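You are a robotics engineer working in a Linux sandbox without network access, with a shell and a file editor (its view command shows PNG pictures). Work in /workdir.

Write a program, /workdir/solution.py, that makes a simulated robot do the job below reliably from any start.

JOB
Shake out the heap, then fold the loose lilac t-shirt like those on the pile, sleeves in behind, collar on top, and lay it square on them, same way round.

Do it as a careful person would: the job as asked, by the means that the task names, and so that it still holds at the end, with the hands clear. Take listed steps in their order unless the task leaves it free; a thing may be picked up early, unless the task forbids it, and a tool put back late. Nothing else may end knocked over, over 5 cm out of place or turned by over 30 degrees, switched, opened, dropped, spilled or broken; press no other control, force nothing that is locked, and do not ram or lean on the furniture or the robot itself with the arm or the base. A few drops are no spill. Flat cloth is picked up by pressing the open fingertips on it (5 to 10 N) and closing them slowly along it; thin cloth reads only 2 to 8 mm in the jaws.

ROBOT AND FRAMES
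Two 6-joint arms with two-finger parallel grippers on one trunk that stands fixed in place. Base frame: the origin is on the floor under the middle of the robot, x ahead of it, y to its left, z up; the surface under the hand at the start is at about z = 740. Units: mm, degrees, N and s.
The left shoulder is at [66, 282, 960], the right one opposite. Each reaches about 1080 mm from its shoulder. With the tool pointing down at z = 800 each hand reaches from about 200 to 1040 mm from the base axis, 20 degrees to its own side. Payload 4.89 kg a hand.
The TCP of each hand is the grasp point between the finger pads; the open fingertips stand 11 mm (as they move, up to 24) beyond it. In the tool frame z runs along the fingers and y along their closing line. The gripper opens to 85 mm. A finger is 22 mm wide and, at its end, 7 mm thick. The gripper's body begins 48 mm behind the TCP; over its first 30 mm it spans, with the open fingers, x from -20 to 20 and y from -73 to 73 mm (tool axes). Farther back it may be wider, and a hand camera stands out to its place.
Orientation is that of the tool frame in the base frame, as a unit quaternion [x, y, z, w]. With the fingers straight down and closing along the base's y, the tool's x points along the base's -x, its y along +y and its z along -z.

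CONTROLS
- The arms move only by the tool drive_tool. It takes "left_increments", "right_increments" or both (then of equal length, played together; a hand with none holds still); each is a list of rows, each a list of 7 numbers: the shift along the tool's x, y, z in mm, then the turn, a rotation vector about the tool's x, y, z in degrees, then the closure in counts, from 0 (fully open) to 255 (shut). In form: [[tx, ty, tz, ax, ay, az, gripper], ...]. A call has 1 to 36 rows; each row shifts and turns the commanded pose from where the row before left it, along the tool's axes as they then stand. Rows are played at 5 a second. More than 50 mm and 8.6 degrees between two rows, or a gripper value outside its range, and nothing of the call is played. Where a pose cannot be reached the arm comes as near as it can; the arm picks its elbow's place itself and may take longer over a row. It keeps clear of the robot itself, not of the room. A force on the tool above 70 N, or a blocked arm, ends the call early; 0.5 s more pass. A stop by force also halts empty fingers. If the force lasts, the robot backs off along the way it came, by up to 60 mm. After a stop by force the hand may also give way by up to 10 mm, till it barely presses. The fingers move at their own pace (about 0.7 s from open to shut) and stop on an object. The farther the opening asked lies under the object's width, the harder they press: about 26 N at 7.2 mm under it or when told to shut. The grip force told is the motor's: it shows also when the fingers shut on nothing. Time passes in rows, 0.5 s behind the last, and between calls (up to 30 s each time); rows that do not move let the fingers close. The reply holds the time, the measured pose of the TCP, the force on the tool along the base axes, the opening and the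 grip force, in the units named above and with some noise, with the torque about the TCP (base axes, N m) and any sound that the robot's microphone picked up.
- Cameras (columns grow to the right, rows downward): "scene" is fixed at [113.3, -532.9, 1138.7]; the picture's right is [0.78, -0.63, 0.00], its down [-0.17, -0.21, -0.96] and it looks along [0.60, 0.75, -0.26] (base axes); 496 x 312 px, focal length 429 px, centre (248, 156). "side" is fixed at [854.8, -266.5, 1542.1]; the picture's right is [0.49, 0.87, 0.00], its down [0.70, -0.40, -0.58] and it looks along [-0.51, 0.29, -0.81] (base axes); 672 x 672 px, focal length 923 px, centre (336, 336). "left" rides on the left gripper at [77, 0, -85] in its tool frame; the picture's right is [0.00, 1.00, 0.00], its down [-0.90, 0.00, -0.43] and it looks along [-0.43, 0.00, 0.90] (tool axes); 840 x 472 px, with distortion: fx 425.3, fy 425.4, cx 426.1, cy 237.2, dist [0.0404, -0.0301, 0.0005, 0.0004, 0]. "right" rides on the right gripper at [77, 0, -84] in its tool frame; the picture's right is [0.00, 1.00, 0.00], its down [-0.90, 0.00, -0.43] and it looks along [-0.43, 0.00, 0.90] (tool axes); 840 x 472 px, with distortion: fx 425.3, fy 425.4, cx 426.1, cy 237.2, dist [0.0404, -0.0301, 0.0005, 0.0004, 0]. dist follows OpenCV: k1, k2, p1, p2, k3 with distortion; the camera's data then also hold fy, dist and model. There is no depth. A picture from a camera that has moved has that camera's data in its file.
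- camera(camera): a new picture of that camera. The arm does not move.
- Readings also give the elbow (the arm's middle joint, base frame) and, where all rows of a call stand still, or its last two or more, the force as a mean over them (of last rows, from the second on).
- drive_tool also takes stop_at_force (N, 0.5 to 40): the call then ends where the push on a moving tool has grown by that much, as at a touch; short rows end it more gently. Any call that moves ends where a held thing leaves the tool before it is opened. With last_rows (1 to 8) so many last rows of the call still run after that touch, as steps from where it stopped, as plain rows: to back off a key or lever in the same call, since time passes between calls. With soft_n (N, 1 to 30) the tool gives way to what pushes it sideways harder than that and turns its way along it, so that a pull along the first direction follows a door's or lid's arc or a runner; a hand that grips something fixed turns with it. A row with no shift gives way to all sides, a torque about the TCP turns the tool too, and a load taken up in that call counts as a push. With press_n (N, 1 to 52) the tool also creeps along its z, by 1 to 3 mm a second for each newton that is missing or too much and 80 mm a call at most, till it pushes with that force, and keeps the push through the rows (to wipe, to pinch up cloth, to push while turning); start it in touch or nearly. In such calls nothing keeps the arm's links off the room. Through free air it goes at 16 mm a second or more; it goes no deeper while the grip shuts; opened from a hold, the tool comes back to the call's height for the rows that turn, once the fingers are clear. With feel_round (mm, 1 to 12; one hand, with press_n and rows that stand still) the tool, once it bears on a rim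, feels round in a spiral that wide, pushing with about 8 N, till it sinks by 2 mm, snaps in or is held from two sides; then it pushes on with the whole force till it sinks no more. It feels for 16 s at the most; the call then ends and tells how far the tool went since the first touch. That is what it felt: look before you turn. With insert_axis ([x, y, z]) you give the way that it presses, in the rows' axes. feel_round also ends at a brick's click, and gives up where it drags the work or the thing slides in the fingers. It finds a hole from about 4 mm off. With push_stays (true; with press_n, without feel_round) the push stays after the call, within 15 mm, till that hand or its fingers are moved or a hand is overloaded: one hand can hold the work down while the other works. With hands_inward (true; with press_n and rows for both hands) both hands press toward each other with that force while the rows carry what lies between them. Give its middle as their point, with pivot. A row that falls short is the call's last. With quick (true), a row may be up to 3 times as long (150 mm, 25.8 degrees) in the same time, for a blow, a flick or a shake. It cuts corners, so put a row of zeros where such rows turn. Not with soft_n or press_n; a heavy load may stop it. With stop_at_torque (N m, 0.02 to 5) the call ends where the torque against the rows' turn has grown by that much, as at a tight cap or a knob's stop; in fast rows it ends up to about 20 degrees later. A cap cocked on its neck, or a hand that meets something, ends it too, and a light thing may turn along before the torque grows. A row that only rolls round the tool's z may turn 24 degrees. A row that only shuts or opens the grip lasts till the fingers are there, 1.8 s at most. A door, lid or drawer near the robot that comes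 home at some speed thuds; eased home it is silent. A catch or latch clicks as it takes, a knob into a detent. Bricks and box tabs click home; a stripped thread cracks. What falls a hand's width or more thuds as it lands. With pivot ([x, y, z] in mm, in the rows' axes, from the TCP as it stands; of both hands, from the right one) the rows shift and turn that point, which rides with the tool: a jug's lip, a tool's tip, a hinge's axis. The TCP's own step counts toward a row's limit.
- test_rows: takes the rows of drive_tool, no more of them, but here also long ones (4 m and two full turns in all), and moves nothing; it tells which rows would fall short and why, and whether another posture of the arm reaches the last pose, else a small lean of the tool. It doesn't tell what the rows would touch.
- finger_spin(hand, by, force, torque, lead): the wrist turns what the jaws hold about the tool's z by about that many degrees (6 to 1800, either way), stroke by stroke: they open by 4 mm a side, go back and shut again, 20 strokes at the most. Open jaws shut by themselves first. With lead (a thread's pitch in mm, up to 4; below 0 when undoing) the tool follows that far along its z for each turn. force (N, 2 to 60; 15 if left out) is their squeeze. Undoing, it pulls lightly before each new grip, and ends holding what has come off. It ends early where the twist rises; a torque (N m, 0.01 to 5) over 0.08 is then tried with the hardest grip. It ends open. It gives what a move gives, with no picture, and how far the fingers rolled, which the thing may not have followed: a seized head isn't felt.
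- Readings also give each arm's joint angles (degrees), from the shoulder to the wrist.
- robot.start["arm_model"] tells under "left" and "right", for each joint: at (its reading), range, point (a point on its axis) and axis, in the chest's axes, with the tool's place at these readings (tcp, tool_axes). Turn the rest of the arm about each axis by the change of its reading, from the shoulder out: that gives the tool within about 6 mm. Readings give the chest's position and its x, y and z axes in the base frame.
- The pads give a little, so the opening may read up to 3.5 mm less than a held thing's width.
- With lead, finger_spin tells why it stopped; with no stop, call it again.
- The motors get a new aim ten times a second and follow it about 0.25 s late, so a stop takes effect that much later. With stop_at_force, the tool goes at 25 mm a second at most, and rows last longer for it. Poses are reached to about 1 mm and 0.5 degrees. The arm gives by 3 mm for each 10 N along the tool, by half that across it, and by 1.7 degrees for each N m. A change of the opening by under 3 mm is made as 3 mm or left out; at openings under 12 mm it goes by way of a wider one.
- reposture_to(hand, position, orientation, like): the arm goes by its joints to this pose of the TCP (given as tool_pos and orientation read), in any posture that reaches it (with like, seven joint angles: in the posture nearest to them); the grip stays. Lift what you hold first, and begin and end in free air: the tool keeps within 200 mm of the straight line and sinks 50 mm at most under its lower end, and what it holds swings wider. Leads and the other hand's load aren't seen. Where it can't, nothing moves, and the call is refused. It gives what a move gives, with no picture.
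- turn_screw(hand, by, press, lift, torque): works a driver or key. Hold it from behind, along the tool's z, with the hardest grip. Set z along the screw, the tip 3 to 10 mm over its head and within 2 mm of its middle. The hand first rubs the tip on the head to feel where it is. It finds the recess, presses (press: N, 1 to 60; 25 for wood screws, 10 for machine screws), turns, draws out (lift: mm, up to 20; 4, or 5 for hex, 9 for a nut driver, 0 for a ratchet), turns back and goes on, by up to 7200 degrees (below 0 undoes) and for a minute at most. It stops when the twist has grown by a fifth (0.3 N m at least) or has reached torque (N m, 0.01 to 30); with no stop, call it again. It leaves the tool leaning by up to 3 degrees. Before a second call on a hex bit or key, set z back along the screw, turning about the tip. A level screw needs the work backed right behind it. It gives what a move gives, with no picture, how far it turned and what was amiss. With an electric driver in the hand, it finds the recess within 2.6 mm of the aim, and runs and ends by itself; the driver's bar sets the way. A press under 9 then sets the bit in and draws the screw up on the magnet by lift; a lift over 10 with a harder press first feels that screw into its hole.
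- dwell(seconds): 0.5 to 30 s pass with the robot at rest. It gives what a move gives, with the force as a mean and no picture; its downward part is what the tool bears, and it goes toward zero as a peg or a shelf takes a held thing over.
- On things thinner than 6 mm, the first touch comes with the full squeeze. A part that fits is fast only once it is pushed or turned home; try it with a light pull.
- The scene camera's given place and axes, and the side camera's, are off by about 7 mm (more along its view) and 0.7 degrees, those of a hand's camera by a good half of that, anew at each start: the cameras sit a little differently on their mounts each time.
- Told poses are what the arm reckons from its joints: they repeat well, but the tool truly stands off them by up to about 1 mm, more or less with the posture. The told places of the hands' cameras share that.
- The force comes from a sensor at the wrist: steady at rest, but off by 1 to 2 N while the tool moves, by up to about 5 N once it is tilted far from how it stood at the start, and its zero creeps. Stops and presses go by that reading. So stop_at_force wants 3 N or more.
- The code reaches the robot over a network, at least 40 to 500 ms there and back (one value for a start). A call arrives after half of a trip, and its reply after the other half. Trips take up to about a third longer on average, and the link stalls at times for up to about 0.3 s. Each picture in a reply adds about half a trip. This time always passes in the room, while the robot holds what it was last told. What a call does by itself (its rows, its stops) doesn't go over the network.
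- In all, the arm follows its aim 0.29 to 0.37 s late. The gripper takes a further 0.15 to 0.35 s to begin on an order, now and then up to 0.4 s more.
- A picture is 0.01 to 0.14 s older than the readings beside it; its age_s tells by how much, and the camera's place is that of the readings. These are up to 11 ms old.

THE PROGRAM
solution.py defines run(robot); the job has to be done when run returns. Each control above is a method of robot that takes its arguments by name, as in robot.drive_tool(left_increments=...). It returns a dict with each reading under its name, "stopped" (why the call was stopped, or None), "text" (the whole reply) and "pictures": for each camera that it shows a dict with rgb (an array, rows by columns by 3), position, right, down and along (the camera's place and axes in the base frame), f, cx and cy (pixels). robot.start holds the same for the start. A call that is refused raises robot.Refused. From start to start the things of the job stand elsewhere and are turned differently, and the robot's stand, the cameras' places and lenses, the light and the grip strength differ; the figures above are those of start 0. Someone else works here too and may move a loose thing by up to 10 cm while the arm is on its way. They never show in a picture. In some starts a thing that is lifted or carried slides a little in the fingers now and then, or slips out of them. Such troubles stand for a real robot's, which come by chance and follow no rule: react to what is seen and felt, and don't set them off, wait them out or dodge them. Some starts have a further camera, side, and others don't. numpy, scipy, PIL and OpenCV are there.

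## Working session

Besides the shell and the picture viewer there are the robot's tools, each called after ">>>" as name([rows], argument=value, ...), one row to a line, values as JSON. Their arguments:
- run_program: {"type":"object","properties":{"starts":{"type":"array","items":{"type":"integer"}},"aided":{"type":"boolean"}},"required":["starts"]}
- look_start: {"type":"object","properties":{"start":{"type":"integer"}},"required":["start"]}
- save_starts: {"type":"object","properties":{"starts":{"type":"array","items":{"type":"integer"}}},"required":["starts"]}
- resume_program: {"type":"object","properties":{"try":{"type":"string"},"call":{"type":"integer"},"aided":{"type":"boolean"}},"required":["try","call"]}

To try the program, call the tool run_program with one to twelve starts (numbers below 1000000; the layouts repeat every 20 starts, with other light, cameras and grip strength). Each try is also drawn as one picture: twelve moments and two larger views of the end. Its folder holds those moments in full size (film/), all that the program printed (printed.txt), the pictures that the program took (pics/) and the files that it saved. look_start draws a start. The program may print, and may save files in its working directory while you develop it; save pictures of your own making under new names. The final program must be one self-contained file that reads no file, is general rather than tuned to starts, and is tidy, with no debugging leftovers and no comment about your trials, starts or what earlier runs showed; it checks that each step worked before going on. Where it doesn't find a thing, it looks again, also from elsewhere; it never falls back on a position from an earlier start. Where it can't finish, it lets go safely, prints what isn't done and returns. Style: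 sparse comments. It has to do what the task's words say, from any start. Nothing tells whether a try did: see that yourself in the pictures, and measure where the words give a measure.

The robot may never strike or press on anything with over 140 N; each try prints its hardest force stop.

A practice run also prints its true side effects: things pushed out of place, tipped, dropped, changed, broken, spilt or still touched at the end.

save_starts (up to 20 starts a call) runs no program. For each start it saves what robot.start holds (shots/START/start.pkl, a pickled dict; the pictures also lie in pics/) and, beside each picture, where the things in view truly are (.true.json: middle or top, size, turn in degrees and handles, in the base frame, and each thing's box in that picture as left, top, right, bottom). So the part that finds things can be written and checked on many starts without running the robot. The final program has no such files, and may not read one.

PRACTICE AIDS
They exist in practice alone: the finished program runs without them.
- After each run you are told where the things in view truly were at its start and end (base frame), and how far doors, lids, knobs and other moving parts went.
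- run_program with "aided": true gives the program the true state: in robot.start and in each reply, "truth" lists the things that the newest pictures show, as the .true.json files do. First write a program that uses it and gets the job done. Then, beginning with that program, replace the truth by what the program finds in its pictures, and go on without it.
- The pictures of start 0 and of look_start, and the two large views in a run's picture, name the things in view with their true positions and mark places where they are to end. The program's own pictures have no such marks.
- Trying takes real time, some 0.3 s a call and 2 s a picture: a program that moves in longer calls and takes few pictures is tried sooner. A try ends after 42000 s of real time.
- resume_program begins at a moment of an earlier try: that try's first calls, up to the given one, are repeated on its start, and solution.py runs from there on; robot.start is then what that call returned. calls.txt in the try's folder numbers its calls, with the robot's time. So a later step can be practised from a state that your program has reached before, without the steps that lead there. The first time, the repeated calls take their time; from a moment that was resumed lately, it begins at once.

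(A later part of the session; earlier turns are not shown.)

```bash
cd /workdir; sed -n 420,600p dev/c_job.py; cat dev/d_debug.py dev/e_var.py; cat dev/caps.py
```

```text
                break
            self.turn_in(frame, side, along[i], outs[side][i], outs[side][i] - beyond[side][i])
        if np.abs(np.percentile(outs["left"] + outs["right"], [10, 90]) - self.pile.width - 5).max() > 30:
            self.doubt("the strip is not as wide as the pile")
        return frame

    def shoulders(self, frame, sense):
        """For each hand, the place on the shoulder seam by its corner of the end that sense points to; and that end."""
        local = frame.local(GRID[self.shirt]) * [sense, 1]
        end = np.percentile(local[:, 0], 99.9)
        ahead, low, high = extents(local)
        part = (ahead > end - 110) & (ahead < end - 55)
        seams = {}
        for h, out in zip(HANDS, (np.median(high[part]) - 23, np.median(low[part]) + 23)):
            seams[h] = np.array([sense * np.percentile(local[np.abs(local[:, 1] - out) < 10, 0], 99.5), out])
        return seams, sense * end

    def fold_across(self, frame):
        """Lifts the shoulders and lays them on the hem, so that the front comes on top."""
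        seams, collar = self.shoulders(frame, -1)
        local = frame.local(GRID[self.shirt])
        hem = np.median(extents(local[np.abs(local[:, 1]) < 120][:, ::-1])[2])
        self.pinch({h: (frame.point(ahead + 14, left), frame.angle - 90 * SIDE[h]) for h, (ahead, left) in seams.items()},
                   48, thickness=7)
        held = {h: frame.local(self.arms.pos(h)) for h in HANDS}
        tab = np.mean([ahead for ahead, _ in held.values()]) - collar
        size = self.pile.length + self.longer
        top = size - tab

        def hands(ahead, height):
            """The hands turned over: the one that holds nearer to the collar now leads."""
            return {h: at(frame.point(ahead + collar + tab - a, left), height) for h, (a, left) in held.items()}

        start = collar + tab
        self.move(hands(start + 10, 70), hands(start + 40, 220), hands(start + 50, top + 50), step=50)
        local = frame.local(GRID[self.loose_cloth(self.look("left", 6))])
        drawn = np.median(extents(local[np.abs(local[:, 1]) < 100][:, ::-1])[2])
        end = drawn + 2 * size + 22 - (hem - collar) - tab
        self.note("across", hem - collar, tab, drawn, end)
        self.move(hands(end - top, top + 12), hands(end - 60, 85), hands(end, 26), step=50)
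        self.let_go(opening=40, sweep=self.flip_sweep and {h: self.flip_sweep * frame.axes[0] for h in HANDS})
        return Frame(frame.point(end - top), frame.angle)

    # Laying it on the pile

    def take_packet(self, frame, seams):
        """Pinches through all layers at the collar end; returns for each hand how far it holds from the fold, and its side."""
        for deeper in (0, 22):
            if self.grip_kind == "end":
                spots = {h: (frame.point(ahead - self.grip_inset - deeper, left), frame.angle - 90 * SIDE[h])
                         for h, (ahead, left) in seams.items()}
            else:
                spots = {h: (frame.point(ahead - self.grip_inset - deeper, left + 8 * SIDE[h]), frame.angle)
                         for h, (ahead, left) in seams.items()}
            self.pinch(spots, self.grip_opening, thickness=12, force=9, check=not deeper)
            held = {h: frame.local(self.arms.pos(h)) for h in HANDS}

            def hands(back, height):
                return {h: dict(pos=at(frame.point(ahead - back, left), height), yaw=self.arms.yaw[h]) for h, (ahead, left) in held.items()}

            self.move(hands(10, 50), hands(95, 130), step=45)
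            holds, stayed = {}, False
            for h, (ahead, left) in held.items():
                view = self.look(h, 22)
                local = frame.local(GRID[grown(view.lilac, -2) & ~footprint(self.pile, 30)])
                local = local[(np.abs(local[:, 1] - left + 8 * SIDE[h]) < 16) & (np.abs(local[:, 0] - 150) < 260), 0]
                if len(local) < 100:
                    raise Setback("the folded shirt is not in view")
                holds[h] = ahead - local.min() + 2, left
                stayed |= ((local > ahead - 50) & (local < ahead - 20)).sum() > 100
                self.note("lifted", h, ahead, left, local.min(), local.max(), ((local > ahead - 50) & (local < ahead - 20)).sum())
            self.note("scene")
            if not stayed or deeper:
                return holds
            self.move(hands(40, 70), hands(0, 22), step=45)
            self.let_go(opening=self.grip_opening)
            self.move(hands(0, 110))
        raise Setback("the hem did not come up with the shoulders")

    def onto_pile(self, frame):
        points = self.survey(18)
        frame = centre_line(points, frame, 50, 290)
        seams, collar = self.shoulders(frame, 1)
        local = frame.local(points)
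        fold = np.median(extents(local[np.abs(local[:, 1]) < 120][:, ::-1])[1])
        size, edges = collar - fold, extents(local)
        self.note("packet", size, fold, seams, edges[2][::8].round(), edges[1][::8].round(),
                  neckline(self.view, Frame(frame.point(collar), frame.angle + 180)))
        if abs(size - self.pile.length - 10) > 35:
            self.doubt("the folded shirt is not as long as the pile")
        holds = self.take_packet(frame, seams)
        hang = np.mean([ahead for ahead, _ in holds.values()])
        high = PILE_HEIGHT + hang

        def hands(base, ahead, height):
            return {h: dict(pos=at(base.point(ahead + a - hang, left), height),
                            yaw=base.angle - 90 * SIDE[h] * (self.grip_kind == "end")) for h, (a, left) in holds.items()}

        def places():
            """Where the fold is to lie, and where it is first laid so that the right hand can reach."""
            goal = Frame(self.pile.frame.point((self.pile.length - size) / 2), self.pile.frame.angle)
            diagonal, first = unit(goal.point(hang, 200) - goal.origin), goal
            while best_tilt("right", hands(first, hang, PILE_HEIGHT + 18)["right"]["pos"])[0] > 38:
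                first = Frame(first.origin - 4 * diagonal, goal.angle)
            return goal, first

        self.move(hands(frame, fold + hang * 0.4, hang * 0.8), hands(frame, fold + hang * 0.3, high + 50),
                  {**hands(places()[1], -22, high + 50), "rows": 15}, step=50)
        shift = shift_between(self.look("left", 30), footprint(self.pile, 0), self.pile.frame.point(self.pile.length - 25, self.pile.width / 2))
        self.note("hanging", holds, shift, norm(places()[0].origin - places()[1].origin))
        if norm(shift) > 22:
            self.pile = self.pile._replace(frame=Frame(self.pile.frame.origin + shift, self.pile.frame.angle))
        goal, first = places()
        self.move({**hands(first, -22, high + 8), "rows": 5}, hands(first, hang / 2 - 15, high - hang / 2 + 10),
                  hands(first, hang - 35, PILE_HEIGHT + 27 + self.drop), hands(first, hang, PILE_HEIGHT + self.drop), step=40)
        if norm(goal.origin - first.origin) > 8:
            self.let_go(["right"], self.grip_opening)
            self.move({"right": self.arms.pos("right") + [-50, -60, 90], "step": 60},
                      {"left": hands(goal, hang, PILE_HEIGHT + self.drop)["left"]}, step=20)
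        self.note("scene")
        self.let_go([h for h in HANDS if self.arms.holds(h)], self.grip_opening)
        if self.final_sweep:
            self.inspect()
            for _, left in holds.values():
                self.move({"left": dict(pos=at(goal.point(hang - 40, left * 0.9), 150), yaw=goal.angle - 90, opening=12)},
                          {"left": at(goal.point(hang - 40, left * 0.9), PILE_HEIGHT + self.final_sweep), "step": 48},
                          {"left": at(goal.point(size + 10, left * 0.9), PILE_HEIGHT + self.final_sweep - 8), "step": 25},
                          {"left": at(goal.point(size + 10, left * 0.9), 150)})

    def inspect(self):
        middle = self.pile.frame.point(self.pile.length / 2)
        self.overlook(middle[0] - 60, middle[1], -200, 400)
        self.view = self.look("left", 55)
        self.note("inspect")
        self.note("scene")

    def attempt(self):
        self.onto_pile(self.fold_across(self.fold_sides(*self.open_out())))
        self.inspect()

    def put_down(self):
        """Lowers whatever is still held onto the free part of the table and opens both hands."""
        arms = self.arms
        held = [h for h in HANDS if arms.holds(h)]
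        arms.lean, self.laid = {h: 0.0 for h in HANDS}, None
        if held:
            x, self.middle = self.table.near + 330, min(-80, self.pile_edge() - 300)
            spread = min(norm(arms.pos("left") - arms.pos("right")) / 2, 150) * (len(held) - 1)
            free = {h: dict(pos=at((self.table.near + 130, 560 * SIDE[h]), 400), yaw=0) for h in HANDS if h not in held}
            arms.go({**{h: arms.pos(h) + [0, 0, 70] for h in HANDS}, "stiff": True},
                    {**free, **{h: at((x + 100, self.middle + SIDE[h] * spread), 560) for h in held}},
                    {h: at((x - 140, self.middle + SIDE[h] * spread), 70) for h in held}, step=70)
        arms.still(HANDS, [AJAR])


def run(robot):
    job = Job(robot)
    if not job.find_places():
        print("Not done: the pile or the table was not found.")
        return
    for _ in range(8):
        try:
            job.attempt()
            return
        except Moved:
            job.note("moved")
            job.may_shift = np.inf
        except Setback as setback:
            job.note("setback", setback)
            job.put_down()
    print("Not done")
import time as _time
_t0 = _time.time()
_run = run


class Quit(Exception):
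    pass


def _fmt(x):
    if isinstance(x, Corner):
        return '(%d %d %d)' % (*x.tip, x.angle)
    if isinstance(x, dict):
        return '{' + ' '.join(k[0] + ':' + _fmt(v) for k, v in x.items()) + '}'
    if isinstance(x, (list, tuple)):
        return '[' + ' '.join(map(_fmt, x)) + ']'
    if isinstance(x, np.ndarray):
        return ' '.join(str(x.round(1)).split())
    return '%.3g' % x if isinstance(x, (float, np.floating)) else str(x)


class Spy:
    def __init__(self, robot):
        self.r, self.start, self.Refused, self.n, self.truth = robot, robot.start, robot.Refused, 0, robot.start.get('truth', [])

    def __getattr__(self, name):
        def call(**kw):
            self.n += 1
            try:
                got = getattr(self.r, name)(**kw)
            except self.Refused as e:
                print('   REFUSED', self.n, e, flush=True)
                raise
            if name == 'camera':
                self.truth = got.get('truth', [])
            if got.get('stopped'):
                print('   STOP', self.n, got['stopped'], flush=True)
            for line in got.get('text', '').split('\n'):
                if 'sound' in line or 'heard' in line:
                    print('   SOUND', self.n, line)
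            return got
        return call


def _note(self, *words):
    a = self.arms
    s = '%d t%.0f r%.0f ' % (self.robot.n, a.now['clock'], _time.time() - _t0) + ' '.join(map(_fmt, words))
    if words[0] in ('pressed', 'pinched', 'hanging', 'setback', 'across'):
        s += ' | ' + ' '.join('%s %s gap %.1f grip %.0f F %s' % (h[0], _fmt(a.pos(h).round()), a.now[h + '_finger_gap'], a.now[h + '_grasp_force'], _fmt(a.force(h))) for h in HANDS if a.opening[h] < 85 or a.pos(h)[2] < 900)
    if words[0] in ('survey', 'trail', 'face', 'inspect', 'hem hold'):
        for t in self.robot.truth:
            if t['name'].startswith('lilac'):
                s += ' | truth %s neck %s open %s top %s' % (np.array(t['own_corners']).astype(int).tolist(), t['neck'], t['lies_open'], t.get('top_z'))
                if words[0] == 'inspect':
                    s += ' corners %s centre %s' % (t.get('corners'), t.get('centre'))
    print(s, flush=True)
    if words[0] in ('hanging', 'scene') and SCENE:
        self.robot.camera(camera='scene')
    if words[0] in ('survey', 'setback') and (a.now['clock'] > CAP or _time.time() - _t0 > REAL_CAP):
        raise Quit()


Job.note = _note
CAP, REAL_CAP, SCENE = 420, 6600, True


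def run(robot):
    spy = Spy(robot)
    key = int(abs(robot.start['left_tool_pos'][0]) * 10 + abs(robot.start['right_tool_pos'][1]) * 10)
    for k, v in VARIANTS.get(key, {}).items():
        setattr(Job, k, v)
    print('key', key, VARIANTS.get(key))
    try:
        _run(spy)
    except Quit:
        print('QUIT')


VARIANTS = {}
VARIANTS = {9085: dict(longer=10, grip_opening=85, grip_inset=42, drop=18, final_sweep=18),
            8114: dict(longer=0, grip_opening=60, grip_inset=30, drop=45, final_sweep=24),
            10153: dict(longer=10, grip_kind='side', grip_inset=68, grip_opening=50, drop=25, final_sweep=18, flip_sweep=0),
            8165: dict(longer=0, grip_opening=72, grip_inset=34, drop=45, final_sweep=18, flip_sweep=0),
            9015: dict(longer=10, grip_opening=85, grip_inset=42, drop=45, final_sweep=24),
            9270: dict(longer=0, grip_kind='side', grip_inset=52, grip_opening=60, drop=25, final_sweep=18)}
CAP, REAL_CAP = 350, 8600
import numpy as np, json
from scipy.spatial.transform import Rotation as Rot
SIDE={'left':1,'right':-1}
def caps(h,p,R):
    """p = TCP. capsules as (a,b,r,name)"""
    b=np.array([60,420*SIDE[h],960.]); z=R[:,2]; w=p-242*z; d=w-b; r=np.hypot(*d[:2])
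    a=np.arctan2(d[1],d[0])+SIDE[h]*np.arcsin(min(1,127/r)); u=np.array([np.cos(a),np.sin(a),0]); n=np.array([-u[1],u[0],0])
    e=np.cross(z,n); e/=np.linalg.norm(e); w2=w-100*e; i=-SIDE[h]*n; w1=w2-127*i; x,y=(w1-b)@u,w1[2]-960; D=min(np.hypot(x,y),816.9)
    t=np.arctan2(y,x)+np.arccos((425**2+D*D-392**2)/(2*425*D)); el=b+425*(np.cos(t)*u+[0,0,np.sin(t)])
    up=(el-b)/425; fo=(w1-el)/392
    return [(b+38*i,b+158*i,60,'sh'),(b+138*i,b+138*i+400*up,50,'upper'),(el+27*i,el+147*i,55,'elbow'),(el+7*i+10*fo,el+7*i+390*fo,38,'fore'),
      (w1-13*i,w1+127*i,40,'w1'),(w2-20*e,w,40,'w2'),(w-20*z,w+100*z,40,'w3'),(w+100*z,p-85*z,40,'body'),
      (p-60*z+45*R[:,1],p-60*z-45*R[:,1],22,'knuckle'),(p-40*z,p+12*z,14,'finger'),(p+R@[77,0,-85],p+R@[30,0,-130],22,'cam')]
def balls(C):
    out=[];names=[]
    for a,b,r,nm in C:
        for t in np.linspace(0,1,2+int(np.linalg.norm(b-a)/15)): out.append([*(a+(b-a)*t),r]); names.append(nm)
    return np.array(out),names
def gap(L,R):
    (A,na),(B,nb)=balls(caps('left',*L)),balls(caps('right',*R))
    d=np.linalg.norm(A[:,None,:3]-B[None,:,:3],axis=2)-A[:,3:]-B[:,3]; i,j=np.unravel_index(d.argmin(),d.shape)
    return round(d.min()),na[i],nb[j]
def pose(run,f):
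    j=json.load(open(f'/workdir/runs/{run}/pics/{f}.json')); r,d,a=[np.array(j[k]) for k in ('right','down','along')]
    z=0.902*a-0.431*d; x=-0.431*a-0.902*d
    return np.array(j['position'])-77*x+85*z,np.array([x,r,z]).T
if __name__=='__main__':
    print('16 blocked',gap(pose('011_start16','085_left'),pose('011_start16','086_right')),gap(pose('011_start16','092_left'),pose('011_start16','093_right')))
    for run,l,r,dz in (('007_start0','084_left','085_right',0),('007_start0','101_left','100_right',0),('007_start13','087_left','088_right',0),('007_start13','101_left','100_right',0),('007_start4','116_left','117_right',0),('007_start4','130_left','129_right',0),('007_start7','180_left','181_right',0)):
        L,R=pose(run,l),pose(run,r); low=lambda P:(P[0]-[0,0,P[0][2]+24*P[1][2,2]-744],P[1])
        print(run,l,L[0].round(),R[0].round(),gap(L,R),gap(low(L),low(R)))
```

```bash
cd /workdir; ls runs; uptime; nproc
```

```text
002_start0
003_start0
004_start1
004_start10
004_start12
004_start13
004_start16
004_start17
004_start18
004_start2
004_start3
004_start5
004_start7
004_start9
005_start0
005_start13
005_start15
005_start19
005_start4
005_start7
006_start0
007_start0
007_start1
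007_start13
007_start16
007_start4
007_start7
008_start0
008_start1
008_start13
008_start16
008_start4
008_start7
009_start0
010_start13
011_start0
011_start1
011_start13
011_start16
011_start4
011_start7
 15:07:29 up 10:03,  0 users,  load average: 0.00, 0.00, 0.00
2
```

```bash
cd /workdir; for s in 16 4 0 7; do echo "== $s"; cut -c1-330 runs/011_start$s/printed.txt; done
```

```text
== 16
key 9270 {'longer': 0, 'grip_kind': 'side', 'grip_inset': 52, 'grip_opening': 60, 'drop': 25, 'final_sweep': 18}
6 t6 r21 survey | truth [[760, 65, 744], [656, 39, 742], [747, 183, 752], [735, -2, 741]] neck [557.0, 89.0, 745.0] open 0.12 top 884.0
6 t6 r21 corners [(569 50 138) (639 -30 131) (802 19 120) (743 203 105) (586 155 108)] 0
6 t6 r21 tip [728. 198.]
9 t12 r174 pressed {r:0.4} | r [722. 178. 740.] gap 57.1 grip 2 F [-1.7 -0.1 8.6]
10 t18 r452 pinched | r [722. 178. 745.] gap 6.8 grip 15 F [-0.3 0.8 7.5]
14 t32 r1058 trail [617.6 -62.4] 776 | truth [[623, -55, 750], [685, -329, 747], [703, -532, 1056], [706, -265, 741]] neck [677.0, -556.0, 762.0] open 0.21 top 1077.0
17 t38 r1354 pressed {l:0.7} | l [617. -83. 741.] gap 46.8 grip 2 F [-0.2 0.3 6.8] r [ 688. -538. 1051.] gap 6.0 grip 13 F [ 0.2 0.2 -0.6]
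18 t44 r1853 pinched | l [617. -83. 744.] gap 6.5 grip 12 F [ 0.5 -0.3 8.4] r [ 688. -538. 1051.] gap 6.0 grip 13 F [ 0.5 0. -0.3]
20 t50 r2307 taut 718 1.5
21 t51 r2389 taut 750 3.85
27 t64 r3134 survey | truth [[490, 260, 751], [749, -73, 747], [478, -525, 756], [826, 7, 741]] neck [713.0, -343.0, 742.0] open 0.55 top 778.0
27 t64 r3134 corners [(497 -534 66) (683 -408 130) (784 -293 127) (838 33 116) (715 57 113) (490 266 88) (445 -397 133)] 0
29 t67 r3142 shift left [-8. -6.]
30 t67 r3146 shift right [-2. 0.]
32 t70 r3270 pressed {l:0.2 r:0.2} | l [816. 15. 741.] gap 46.8 grip 1 F [-1.3 0.1 7.1] r [ 489. -517. 756.] gap 46.4 grip 0 F [-0.2 0.5 1.4]
33 t72 r3391 pressed {l:0.2 r:0.2} | l [816. 15. 741.] gap 46.8 grip 1 F [-1.1 0.1 7. ] r [ 489. -518. 750.] gap 46.4 grip 0 F [0.3 0.2 1. ]
34 t75 r3565 pressed {l:0.2 r:0.2} | l [816. 15. 741.] gap 46.8 grip 1 F [-0.6 0. 6.7] r [ 489. -517. 738.] gap 46.8 grip 1 F [0.1 1. 8.7]
35 t77 r3745 pinched | l [815. 15. 743.] gap 3.2 grip 27 F [-1.6 0.3 8.4] r [ 489. -517. 741.] gap 3.2 grip 26 F [-2.4 2. 7.3]
37 t82 r4081 taut 635 0.2
38 t84 r4141 taut 667 0.45
39 t85 r4200 taut 699 1.3
40 t86 r4259 taut 731 4
46 t100 r5029 survey | truth [[954, 28, 742], [949, -449, 742], [464, -575, 767], [499, 117, 746]] neck [563.0, -245.0, 754.0] open 0.76 top 770.0
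46 t100 r5029 corners [(465 -586 74) (564 -506 115) (951 -441 109) (966 27 83) (577 69 109) (483 138 65)] 1
48 t103 r5038 shift left [-8. -4.]
49 t103 r5040 shift right [-8. 0.]
51 t108 r5143 pressed {l:-0.2 r:0.2} | l [949. 8. 743.] gap 47.3 grip 2 F [-1.6 -1.1 7.4] r [ 931. -425. 757.] gap 46.1 grip 0 F [0.5 0.7 0.7]
52 t110 r5263 pressed {l:-0.2 r:0.2} | l [949. 8. 743.] gap 47.3 grip 1 F [-2.5 -0.6 7.7] r [ 931. -425. 748.] gap 46.1 grip 0 F [0.4 0.4 0.6]
53 t112 r5436 pressed {l:-0.2 r:0.2} | l [949. 8. 743.] gap 47.3 grip 2 F [-1.5 -0.9 7.4] r [ 931. -424. 740.] gap 46.8 grip 1 F [ 0.1 -0.2 6.3]
54 t114 r5672 pinched | l [949. 8. 746.] gap 3.2 grip 27 F [ 0. -1.7 8.4] r [ 932. -424. 743.] gap 3.6 grip 26 F [-0.5 0. 7.3]
56 t120 r5999 taut 432 2.1
57 t123 r6144 hem hold 406 | truth [[954, 28, 742], [949, -449, 742], [464, -575, 767], [499, 117, 746]] neck [563.0, -245.0, 754.0] open 0.76 top 770.0
62 t134 r6699 survey | truth [[1106, 202, 744], [1105, -253, 753], [546, -292, 741], [542, 235, 741]] neck [443.0, -32.0, 742.0] open 0.93 top 763.0
62 t134 r6699 flat [434.9 -25.9] 0.764 672 0.0223 [ 73. 194. 299. 297. 278. 245. 242. 241. 241. 240. 241. 242.] [ -87. -222. -313. -299. -288. -243. -242. -241. -242. -240. -241. -242.]
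64 t138 r6708 shift left [-8. -6.]
65 t138 r6710 shift right [ 6. 14.]
   STOP 66 stopped in row 1 (left hand): the arm was blocked (arm near the other arm); the commanded pose is now the measured one
   STOP 67 stopped in row 1 (left hand): the arm was blocked (arm near the other arm); the commanded pose is now the measured one
   STOP 68 stopped in row 1 (left hand): the arm was blocked (arm near the other arm); the commanded pose is now the measured one
68 t140 r6716 setback an arm could not make its move | l [1043. 212. 864.] gap 42.0 grip 0 F [-0.6 -1.1 -0.5] r [539. 237. 807.] gap 41.7 grip 0 F [-1.2 0. 0.9]
72 t142 r6726 survey | truth [[1106, 202, 744], [1105, -253, 753], [546, -292, 741], [542, 235, 741]] neck [443.0, -32.0, 742.0] open 0.93 top 763.0
72 t142 r6726 corners [(582 114 132) (711 257 129) (566 294 117) (502 193 111)] 0
72 t142 r6726 tip [500. 194.]
75 t147 r6737 pressed {r:0.7} | l [1043. 212. 870.] gap 46.1 grip 0 F [-0.1 -0.8 -1.1] r [542. 239. 803.] gap 55.6 grip 0 F [-1.2 0.5 1.2]
76 t149 r6741 pressed {r:0.7} | l [1043. 212. 870.] gap 46.1 grip 0 F [ 0.2 -0.7 -0.8] r [544. 242. 797.] gap 55.6 grip 0 F [-0.8 0.1 1.8]
77 t152 r6747 pressed {r:0.7} | l [1043. 212. 870.] gap 46.1 grip 0 F [ 0.4 -1.1 -0.9] r [548. 245. 788.] gap 55.6 grip 0 F [-0.8 0.7 1.6]
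78 t154 r6753 pressed {r:0.7} | l [1043. 212. 870.] gap 46.1 grip 0 F [ 0.2 -1. -0.8] r [551. 249. 780.] gap 55.6 grip 0 F [-0.7 0.1 1.7]
79 t156 r6757 pinched | l [1043. 212. 870.] gap 46.1 grip 0 F [ 0.1 -0.8 -0.8] r [551. 249. 780.] gap 0.0 grip 20 F [-0.7 0.4 1.8]
82 t160 r6767 pressed {r:0.8} | l [1043. 212. 870.] gap 46.1 grip 0 F [ 0. -0.8 -1.3] r [554. 251. 775.] gap 56.4 grip 0 F [-0.1 0.3 1.9]
83 t162 r6772 pressed {r:0.8} | l [1043. 212. 870.] gap 46.1 grip 0 F [ 0.2 -0.7 -1. ] r [557. 254. 769.] gap 56.4 grip 0 F [-1.1 -0.4 1. ]
84 t165 r6786 pressed {r:0.8} | l [1043. 212. 870.] gap 46.1 grip 0 F [ 0.2 -1.2 -0.7] r [560. 257. 760.] gap 56.4 grip 0 F [-0.9 0.1 1.6]
85 t167 r6883 pressed {r:0.8} | l [1043. 212. 870.] gap 46.1 grip 0 F [ 0.3 -0.9 -1. ] r [564. 261. 751.] gap 56.4 grip 0 F [-1. 0.1 1.6]
86 t170 r7023 pinched | l [1043. 212. 870.] gap 46.1 grip 0 F [ 0.1 -1. -1. ] r [565. 262. 750.] gap 4.8 grip 27 F [-0.8 -0.8 7. ]
90 t184 r7691 trail [ 785.2 -137.6] 708 | truth [[639, -282, 746], [789, -140, 742], [679, -210, 747], [662, -554, 1043]] neck [590.0, -485.0, 787.0] open 0.21 top 1072.0
93 t189 r7939 pressed {l:0.2} | l [ 786. -158. 746.] gap 46.4 grip 1 F [-1. 0.8 7.5] r [ 687. -539. 1050.] gap 4.4 grip 27 F [0.7 0.3 0.6]
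94 t192 r8050 pinched | l [ 786. -159. 745.] gap 2.4 grip 27 F [-2. 0.2 8.2] r [ 687. -539. 1050.] gap 4.4 grip 26 F [0.6 0.3 0.5]
96 t198 r8296 taut 650 1.15
97 t199 r8414 taut 682 2.5
103 t212 r9037 survey | truth [[648, -71, 745], [658, 6, 742], [978, -246, 751], [492, -580, 751]] neck [735.0, -516.0, 742.0] open 0.65 top 786.0
QUIT
== 4
key 10153 {'longer': 10, 'grip_kind': 'side', 'grip_inset': 68, 'grip_opening': 50, 'drop': 25, 'final_sweep': 18, 'flip_sweep': 0}
6 t6 r21 survey | truth [[406, 45, 744], [510, 71, 742], [419, -73, 752], [431, 112, 741]] neck [609.0, 21.0, 745.0] open 0.12 top 884.0
6 t6 r21 corners [(404 42 118) (433 -84 103) (587 -32 116) (652 118 112) (581 178 124) (409 127 137)] 0
6 t6 r21 tip [430. -82.]
9 t12 r142 pressed {r:0.1} | r [445. -63. 738.] gap 56.3 grip 0 F [0. 0.8 2.7]
10 t14 r225 pressed {r:0.1} | r [445. -63. 738.] gap 56.7 grip 2 F [0.2 1.2 7.2]
11 t18 r401 pinched | r [446. -62. 742.] gap 6.3 grip 20 F [ 2.3 -0.2 8.9]
15 t33 r1052 trail [563.2 -69.3] 765 | truth [[569, -72, 756], [525, -327, 761], [508, -542, 1066], [515, -297, 746]] neck [492.0, -508.0, 771.0] open 0.2 top 1076.0
18 t40 r1323 pressed {l:-0.1} | l [563. -89. 739.] gap 46.9 grip 2 F [-0.6 0.4 9.8] r [ 530. -539. 1051.] gap 5.2 grip 33 F [ 0.3 0.3 -0.8]
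19 t42 r1434 pinched | l [563. -90. 741.] gap 4.5 grip 33 F [-0.5 0.7 8.3] r [ 530. -539. 1051.] gap 5.2 grip 33 F [ 0.1 -0.1 -0.8]
21 t48 r1998 taut 707 0
22 t50 r2103 taut 739 0.2
23 t51 r2206 taut 771 1.55
24 t52 r2296 taut 790 2.45
30 t66 r3174 survey | truth [[340, 259, 753], [590, -76, 743], [326, -543, 761], [716, -41, 741]] neck [598.0, -380.0, 742.0] open 0.6 top 775.0
30 t66 r3174 corners [(344 -551 74) (563 -444 134) (659 -332 134) (729 -17 122) (633 18 128) (338 265 48) (302 -425 132)] 0
32 t70 r3184 shift left [-2. -8.]
33 t70 r3186 shift right [-4. -2.]
35 t73 r3303 pressed {l:0.1 r:-0.3} | l [712. -37. 740.] gap 46.5 grip 1 F [ 0.2 -0.7 7.8] r [ 342. -534. 753.] gap 46.5 grip 0 F [ 0.5 0.3 -0.1]
36 t75 r3427 pressed {l:0.1 r:-0.3} | l [712. -38. 740.] gap 46.5 grip 2 F [-0.7 0.6 7.5] r [ 341. -534. 740.] gap 46.5 grip 0 F [0.5 0.6 0. ]
37 t78 r3607 pressed {l:0.1 r:-0.3} | l [712. -37. 740.] gap 46.5 grip 1 F [-0.4 -0.3 5.6] r [ 341. -534. 737.] gap 46.5 grip 1 F [0.3 1.3 7. ]
   STOP 38 stopped in row 1 (right hand): the force on the tool passed its limit at 70 N (the readings are from after the stop); the commanded pose is now the measured one
38 t80 r3746 pinched | l [712. -37. 743.] gap 4.9 grip 5 F [ 0.4 -0.3 2.1] r [ 342. -534. 740.] gap 4.9 grip 3 F [-0.3 0.5 0.4]
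40 t85 r4082 taut 631 0.15
41 t87 r4175 taut 663 0.75
42 t89 r4231 taut 695 1.75
   STOP 43 stopped in row 3 (left hand): the held thing left the tool; the commanded pose is now the measured one
43 t90 r4289 setback the shirt slipped out of the fingers | l [ 550. 294. 1510.] gap 0.0 grip 26 F [-1.8 -2.2 0.9] r [ 550. -434. 1510.] gap 3.1 grip 33 F [ 0.1 2.3 -0.9]
48 t98 r4917 survey | truth [[498, -233, 742], [712, -75, 742], [410, -102, 741], [699, -110, 741]] neck [636.0, -61.0, 807.0] open 0.2 top 828.0
48 t98 r4917 corners [(412 -105 82) (485 -112 136) (498 -222 90) (555 -283 119) (655 -209 121) (697 -128 129) (737 -24 131) (723 46 126) (352 -37 78)] 0
48 t98 r4917 tip [352. -36.]
51 t104 r5156 pressed {r:-0.3} | r [376. -43. 737.] gap 56.3 grip 0 F [-0.3 0.8 0.1]
52 t106 r5331 pressed {r:-0.3} | r [376. -42. 735.] gap 56.7 grip 1 F [-0.3 -0.4 6.2]
53 t108 r5596 pinched | r [376. -44. 740.] gap 5.9 grip 26 F [-1.6 -3.6 8.8]
57 t122 r6597 trail [ 495.5 -199.9] 635 | truth [[530, -318, 741], [593, -401, 741], [550, -550, 1031], [484, -211, 741]] neck [621.0, -424.0, 775.0] open 0.16 top 1085.0
63 t135 r7106 pressed {r:-0.3} | r [ 499. -219. 741.] gap 52.8 grip 1 F [-0.1 -0.1 4.1]
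64 t138 r7290 pinched | r [ 500. -219. 744.] gap 5.9 grip 25 F [2.3 0.4 9.3]
68 t151 r7932 trail [ 495.7 -167.7] 668 | truth [[553, -247, 750], [515, -166, 755], [457, -334, 741], [537, -533, 1047]] neck [528.0, -581.0, 826.0] open 0.19 top 1077.0
74 t164 r8303 pressed {r:-0.9} | r [ 494. -187. 741.] gap 52.8 grip 2 F [-0.1 -2. 8.1]
75 t167 r8635 pinched | r [ 494. -187. 746.] gap 4.5 grip 33 F [ 1.5 -0.1 7.5]
79 t179 r9132 trail [ 535.9 -249.1] 584 | truth [[538, -331, 756], [561, -540, 1039], [480, -448, 773], [522, -267, 742]] neck [448.0, -303.0, 754.0] open 0.17 top 1066.0
82 t184 r9309 pressed {l:-0.2} | l [ 535. -270. 739.] gap 46.9 grip 2 F [-0.8 0.5 7.9] r [ 531. -540. 1050.] gap 3.8 grip 32 F [ 0.5 0.5 -0.9]
83 t187 r9382 pinched | l [ 535. -270. 742.] gap 3.8 grip 33 F [ 1.1 -1. 8.8] r [ 531. -540. 1050.] gap 3.8 grip 32 F [ 0.6 0.6 -0.8]
85 t192 r9564 taut 526 0.5
86 t193 r9612 taut 558 0.45
87 t195 r9653 taut 590 0.5
88 t196 r9684 taut 622 0.9
89 t198 r9733 taut 654 1.3
90 t199 r9782 taut 686 3.7
96 t212 r10254 survey | truth [[684, -85, 742], [326, -319, 750], [656, -326, 741], [352, 286, 748]] neck [607.0, 43.0, 742.0] open 0.5 top 779.0
QUIT
== 0
key 9085 {'longer': 10, 'grip_opening': 85, 'grip_inset': 42, 'drop': 18, 'final_sweep': 18}
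6 t4 r17 survey | truth [[406, 44, 744], [510, 71, 742], [419, -73, 752], [431, 112, 741]] neck [609.0, 21.0, 745.0] open 0.12 top 884.0
6 t4 r17 corners [(429 -87 104) (585 -37 112) (648 115 112) (579 173 123) (408 126 136) (402 40 120)] 0
6 t4 r17 tip [432. -90.]
9 t10 r141 pressed {r:-0.4} | r [444. -68. 739.] gap 56.4 grip 0 F [-0.7 0.7 4.3]
10 t16 r414 pinched | r [445. -68. 743.] gap 7.2 grip 11 F [0.1 0.4 9. ]
14 t29 r999 trail [ 630.1 -109.7] 736 | truth [[636, -112, 742], [550, -329, 764], [514, -546, 1064], [473, -310, 745]] neck [542.0, -415.0, 794.0] open 0.18 top 1077.0
17 t35 r1296 pressed {l:-1} | l [ 631. -131. 740.] gap 46.8 grip 1 F [-0.8 0.5 7.4] r [ 529. -540. 1052.] gap 6.8 grip 11 F [ 0.7 0.7 -0.5]
18 t38 r1421 pinched | l [ 631. -131. 743.] gap 4.4 grip 26 F [ 0.7 -0.1 7. ] r [ 529. -540. 1052.] gap 6.8 grip 11 F [ 0.5 1. -0.5]
20 t44 r1966 taut 678 0.6
21 t46 r2077 taut 710 1.3
22 t47 r2190 taut 742 1.65
23 t49 r2276 taut 774 2.45
29 t61 r2989 survey | truth [[337, 226, 755], [570, -76, 742], [329, -541, 756], [735, -50, 741]] neck [606.0, -392.0, 742.0] open 0.61 top 772.0
29 t61 r2989 corners [(338 -555 61) (559 -454 125) (672 -347 132) (735 -25 113) (335 241 61) (312 -415 134)] 0
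31 t65 r2999 shift left [ 4. -4.]
32 t65 r3001 shift right [ 2. -2.]
34 t69 r3137 pressed {l:0.1 r:0.3} | l [727. -43. 740.] gap 46.8 grip 1 F [ 1.2 -0.2 7.6] r [ 341. -538. 754.] gap 46.4 grip 0 F [-0.4 0.5 0.5]
35 t71 r3259 pressed {l:0.1 r:0.3} | l [727. -43. 740.] gap 46.8 grip 1 F [ 1.2 -0.1 7.7] r [ 341. -537. 743.] gap 46.4 grip 0 F [0.6 0.4 0.1]
36 t73 r3426 pressed {l:0.1 r:0.3} | l [727. -43. 740.] gap 46.8 grip 1 F [0. 0.1 7.2] r [ 342. -537. 738.] gap 46.8 grip 1 F [-0.8 2.2 6.5]
37 t79 r3880 pinched | l [726. -43. 742.] gap 4.4 grip 8 F [ 0.7 -0.3 7. ] r [ 341. -537. 740.] gap 4.4 grip 8 F [-0.8 1.7 6.6]
39 t84 r4140 taut 635 0.4
40 t86 r4200 taut 667 0.7
41 t87 r4255 taut 699 1.8
47 t100 r5101 survey | truth [[841, -37, 742], [843, -509, 744], [331, -631, 766], [369, 47, 747]] neck [458.0, -315.0, 759.0] open 0.76 top 783.0
47 t100 r5101 corners [(331 -636 62) (441 -578 114) (839 -502 106) (844 -35 84) (449 0 109) (353 66 62)] 1
49 t104 r5113 shift left [ 4. -4.]
50 t104 r5116 shift right [ 2. -6.]
52 t109 r5315 pressed {l:0 r:0.2} | l [834. -53. 742.] gap 46.4 grip 1 F [-0.9 1.1 6.5] r [ 827. -494. 750.] gap 46.4 grip 0 F [ 0. 0.5 -0.3]
53 t111 r5464 pressed {l:0 r:0.2} | l [834. -53. 742.] gap 46.4 grip 1 F [-1.3 1.1 7.5] r [ 827. -494. 740.] gap 46.8 grip 1 F [-0.2 2. 8.4]
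54 t114 r5704 pinched | l [834. -53. 743.] gap 2.4 grip 26 F [-0.2 -1.5 7. ] r [ 827. -494. 743.] gap 3.6 grip 26 F [-1.9 1.8 6.8]
56 t119 r5990 taut 432 0.7
57 t121 r6043 taut 464 0.8
58 t122 r6113 taut 496 4.5
59 t125 r6254 hem hold 470 | truth [[841, -37, 742], [843, -509, 744], [331, -631, 766], [369, 47, 747]] neck [458.0, -315.0, 759.0] open 0.76 top 783.0
64 t136 r6842 survey | truth [[806, 362, 742], [976, -61, 751], [443, -267, 742], [397, 212, 751]] neck [324.0, -64.0, 742.0] open 0.8 top 778.0
64 t136 r6842 flat [312.2 -94.8] 18.5 629 0.0218 [-30. 167. 249. 306. 286. 248. 218. 208. 212. 208. 188.] [ -70. -238. -255. -238. -221. -218. -215. -208. -201. -195. -186.]
64 t136 r6842 corners [(472 -320 108) (832 270 118) (732 315 47) (385 251 127)] 0
64 t136 r6842 tip [ 468. -320.]
67 t143 r6936 pressed {r:-0.1} | r [ 470. -297. 739.] gap 56.8 grip 1 F [-0.7 1.3 5.5]
68 t148 r7238 pinched | r [ 470. -297. 744.] gap 6.4 grip 8 F [2. 1.4 7.8]
72 t162 r7876 trail [516.1 -52.5] 781 | truth [[550, -63, 742], [606, -280, 753], [510, -552, 1034], [512, -328, 744]] neck [572.0, -531.0, 816.0] open 0.21 top 1075.0
75 t169 r8189 pressed {l:-1} | l [512. -74. 740.] gap 46.4 grip 2 F [ 0.6 -0.1 8.9] r [ 528. -539. 1050.] gap 6.0 grip 8 F [-0.1 0.8 -1.3]
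76 t171 r8337 pinched | l [513. -74. 743.] gap 4.0 grip 26 F [0.3 0.8 8.5] r [ 528. -539. 1050.] gap 6.0 grip 7 F [-0.1 0.8 -1.3]
78 t176 r8827 taut 722 1.7
79 t178 r8907 taut 754 4.15
85 t192 r9259 survey | truth [[365, 168, 742], [659, -113, 755], [352, -549, 745], [673, -86, 741]] neck [541.0, -439.0, 742.0] open 0.54 top 785.0
QUIT
== 7
key 9015 {'longer': 10, 'grip_opening': 85, 'grip_inset': 42, 'drop': 45, 'final_sweep': 24}
6 t6 r22 survey | truth [[660, 65, 744], [556, 39, 742], [647, 183, 752], [635, -2, 741]] neck [457.0, 89.0, 745.0] open 0.12 top 884.0
6 t6 r22 corners [(460 50 137) (531 -35 129) (693 13 120) (641 192 105) (479 150 106)] 0
6 t6 r22 tip [634. 200.]
9 t14 r168 pressed {r:0.1} | r [622. 180. 739.] gap 56.8 grip 1 F [-0.3 -1. 7.6]
10 t19 r444 pinched | r [622. 181. 743.] gap 6.9 grip 15 F [0.4 1. 8.2]
14 t33 r1060 trail [523.5 -21. ] 815 | truth [[525, -18, 756], [580, -342, 741], [600, -532, 1059], [582, -224, 741]] neck [567.0, -547.0, 764.0] open 0.22 top 1077.0
17 t39 r1348 pressed {l:0.5} | l [525. -42. 738.] gap 47.1 grip 2 F [-1. 0.1 9.3] r [ 582. -539. 1051.] gap 6.4 grip 15 F [ 0. -0.1 -0.7]
18 t42 r1481 pinched | l [525. -43. 740.] gap 4.4 grip 27 F [ 0.7 -1.2 7.4] r [ 582. -539. 1051.] gap 6.4 grip 14 F [-0.3 -0.3 -0.9]
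20 t48 r2074 taut 722 1
21 t50 r2180 taut 754 2.55
27 t63 r2840 survey | truth [[358, 261, 747], [636, -87, 742], [301, -536, 766], [738, -38, 741]] neck [619.0, -387.0, 742.0] open 0.61 top 779.0
27 t63 r2840 corners [(576 -453 131) (685 -346 128) (748 -18 118) (639 5 124) (355 254 55)] 0
27 t63 r2840 tip [356. 256.]
30 t70 r2857 pressed {r:0.5} | r [363. 234. 736.] gap 56.4 grip 0 F [ 0.2 -0.5 1.6]
31 t72 r2862 pressed {r:0.5} | r [363. 234. 736.] gap 57.3 grip 2 F [-0.7 -2.5 9.3]
32 t75 r3023 pinched | r [363. 234. 741.] gap 3.9 grip 28 F [-1.2 0. 8.6]
36 t89 r3895 trail [606.3 -8.8] 825 | truth [[605, -528, 1062], [608, -436, 741], [604, -6, 763], [583, -295, 749]] neck [552.0, -217.0, 742.0] open 0.26 top 1080.0
39 t95 r4216 pressed {l:0.3} | l [597. -27. 738.] gap 46.7 grip 1 F [ 1.2 -0.5 8.3] r [ 581. -540. 1052.] gap 3.7 grip 28 F [-0.2 0.6 0.5]
40 t98 r4347 pinched | l [597. -28. 741.] gap 6.0 grip 16 F [-0.1 -0.5 8.2] r [ 581. -540. 1052.] gap 3.7 grip 28 F [-0.4 0.5 0.5]
42 t104 r4904 taut 722 1.55
43 t105 r5066 taut 754 3.4
49 t118 r5950 survey | truth [[336, -553, 743], [650, -218, 746], [384, 253, 756], [747, -276, 741]] neck [633.0, 77.0, 742.0] open 0.59 top 771.0
49 t118 r5950 corners [(336 -548 53) (626 -324 124) (751 -303 101) (688 32 124) (592 138 132) (376 256 64)] 0
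51 t122 r5961 shift left [0. 2.]
52 t122 r5963 shift right [0. 0.]
54 t127 r6124 pressed {l:-0.3 r:0.4} | l [376. 238. 738.] gap 47.1 grip 1 F [ 1.3 -1.7 7.5] r [ 737. -291. 740.] gap 46.5 grip 1 F [-0.3 0.6 7.4]
55 t129 r6282 pinched | l [376. 238. 741.] gap 5.3 grip 18 F [ 2.2 -0.8 7.9] r [ 737. -291. 743.] gap 3.7 grip 29 F [ 0.1 -1.3 6.2]
57 t134 r6608 taut 646 -0.2
58 t135 r6692 taut 678 0.55
59 t137 r6772 taut 710 1.9
65 t150 r7356 survey | truth [[870, -468, 742], [826, 11, 742], [363, 102, 765], [386, -572, 747]] neck [486.0, -215.0, 746.0] open 0.73 top 770.0
65 t150 r7356 corners [(376 -598 46) (465 -523 116) (867 -464 92) (826 7 105) (357 111 69)] 1
67 t154 r7366 shift left [-2. 2.]
68 t154 r7369 shift right [ 0. -6.]
70 t158 r7457 pressed {l:0 r:0.1} | l [812. -6. 739.] gap 46.5 grip 2 F [-0.3 0.6 7.9] r [ 852. -457. 756.] gap 46.0 grip 0 F [0.1 0.1 0.1]
71 t160 r7546 pressed {l:0 r:0.1} | l [812. -6. 739.] gap 46.5 grip 2 F [-0.6 0.1 7.1] r [ 852. -457. 743.] gap 46.0 grip 0 F [ 0.3 -0.2 1.1]
72 t162 r7681 pressed {l:0 r:0.1} | l [812. -6. 739.] gap 46.5 grip 1 F [-0.8 0.1 6.6] r [ 852. -457. 740.] gap 46.5 grip 1 F [-0.4 -0.2 7.6]
73 t164 r7784 pinched | l [812. -6. 741.] gap 3.7 grip 28 F [ 1.1 -1.3 6.6] r [ 852. -457. 743.] gap 3.7 grip 28 F [-1.2 -0.2 8. ]
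75 t170 r8002 taut 432 1.25
76 t171 r8059 taut 464 1.45
77 t173 r8108 taut 496 4.95
78 t176 r8212 hem hold 470 | truth [[870, -468, 742], [826, 11, 742], [363, 102, 765], [386, -572, 747]] neck [486.0, -215.0, 746.0] open 0.73 top 770.0
83 t188 r8877 survey | truth [[986, -267, 743], [987, 219, 742], [425, 239, 741], [435, -282, 741]] neck [328.0, -13.0, 742.0] open 0.93 top 763.0
QUIT
```

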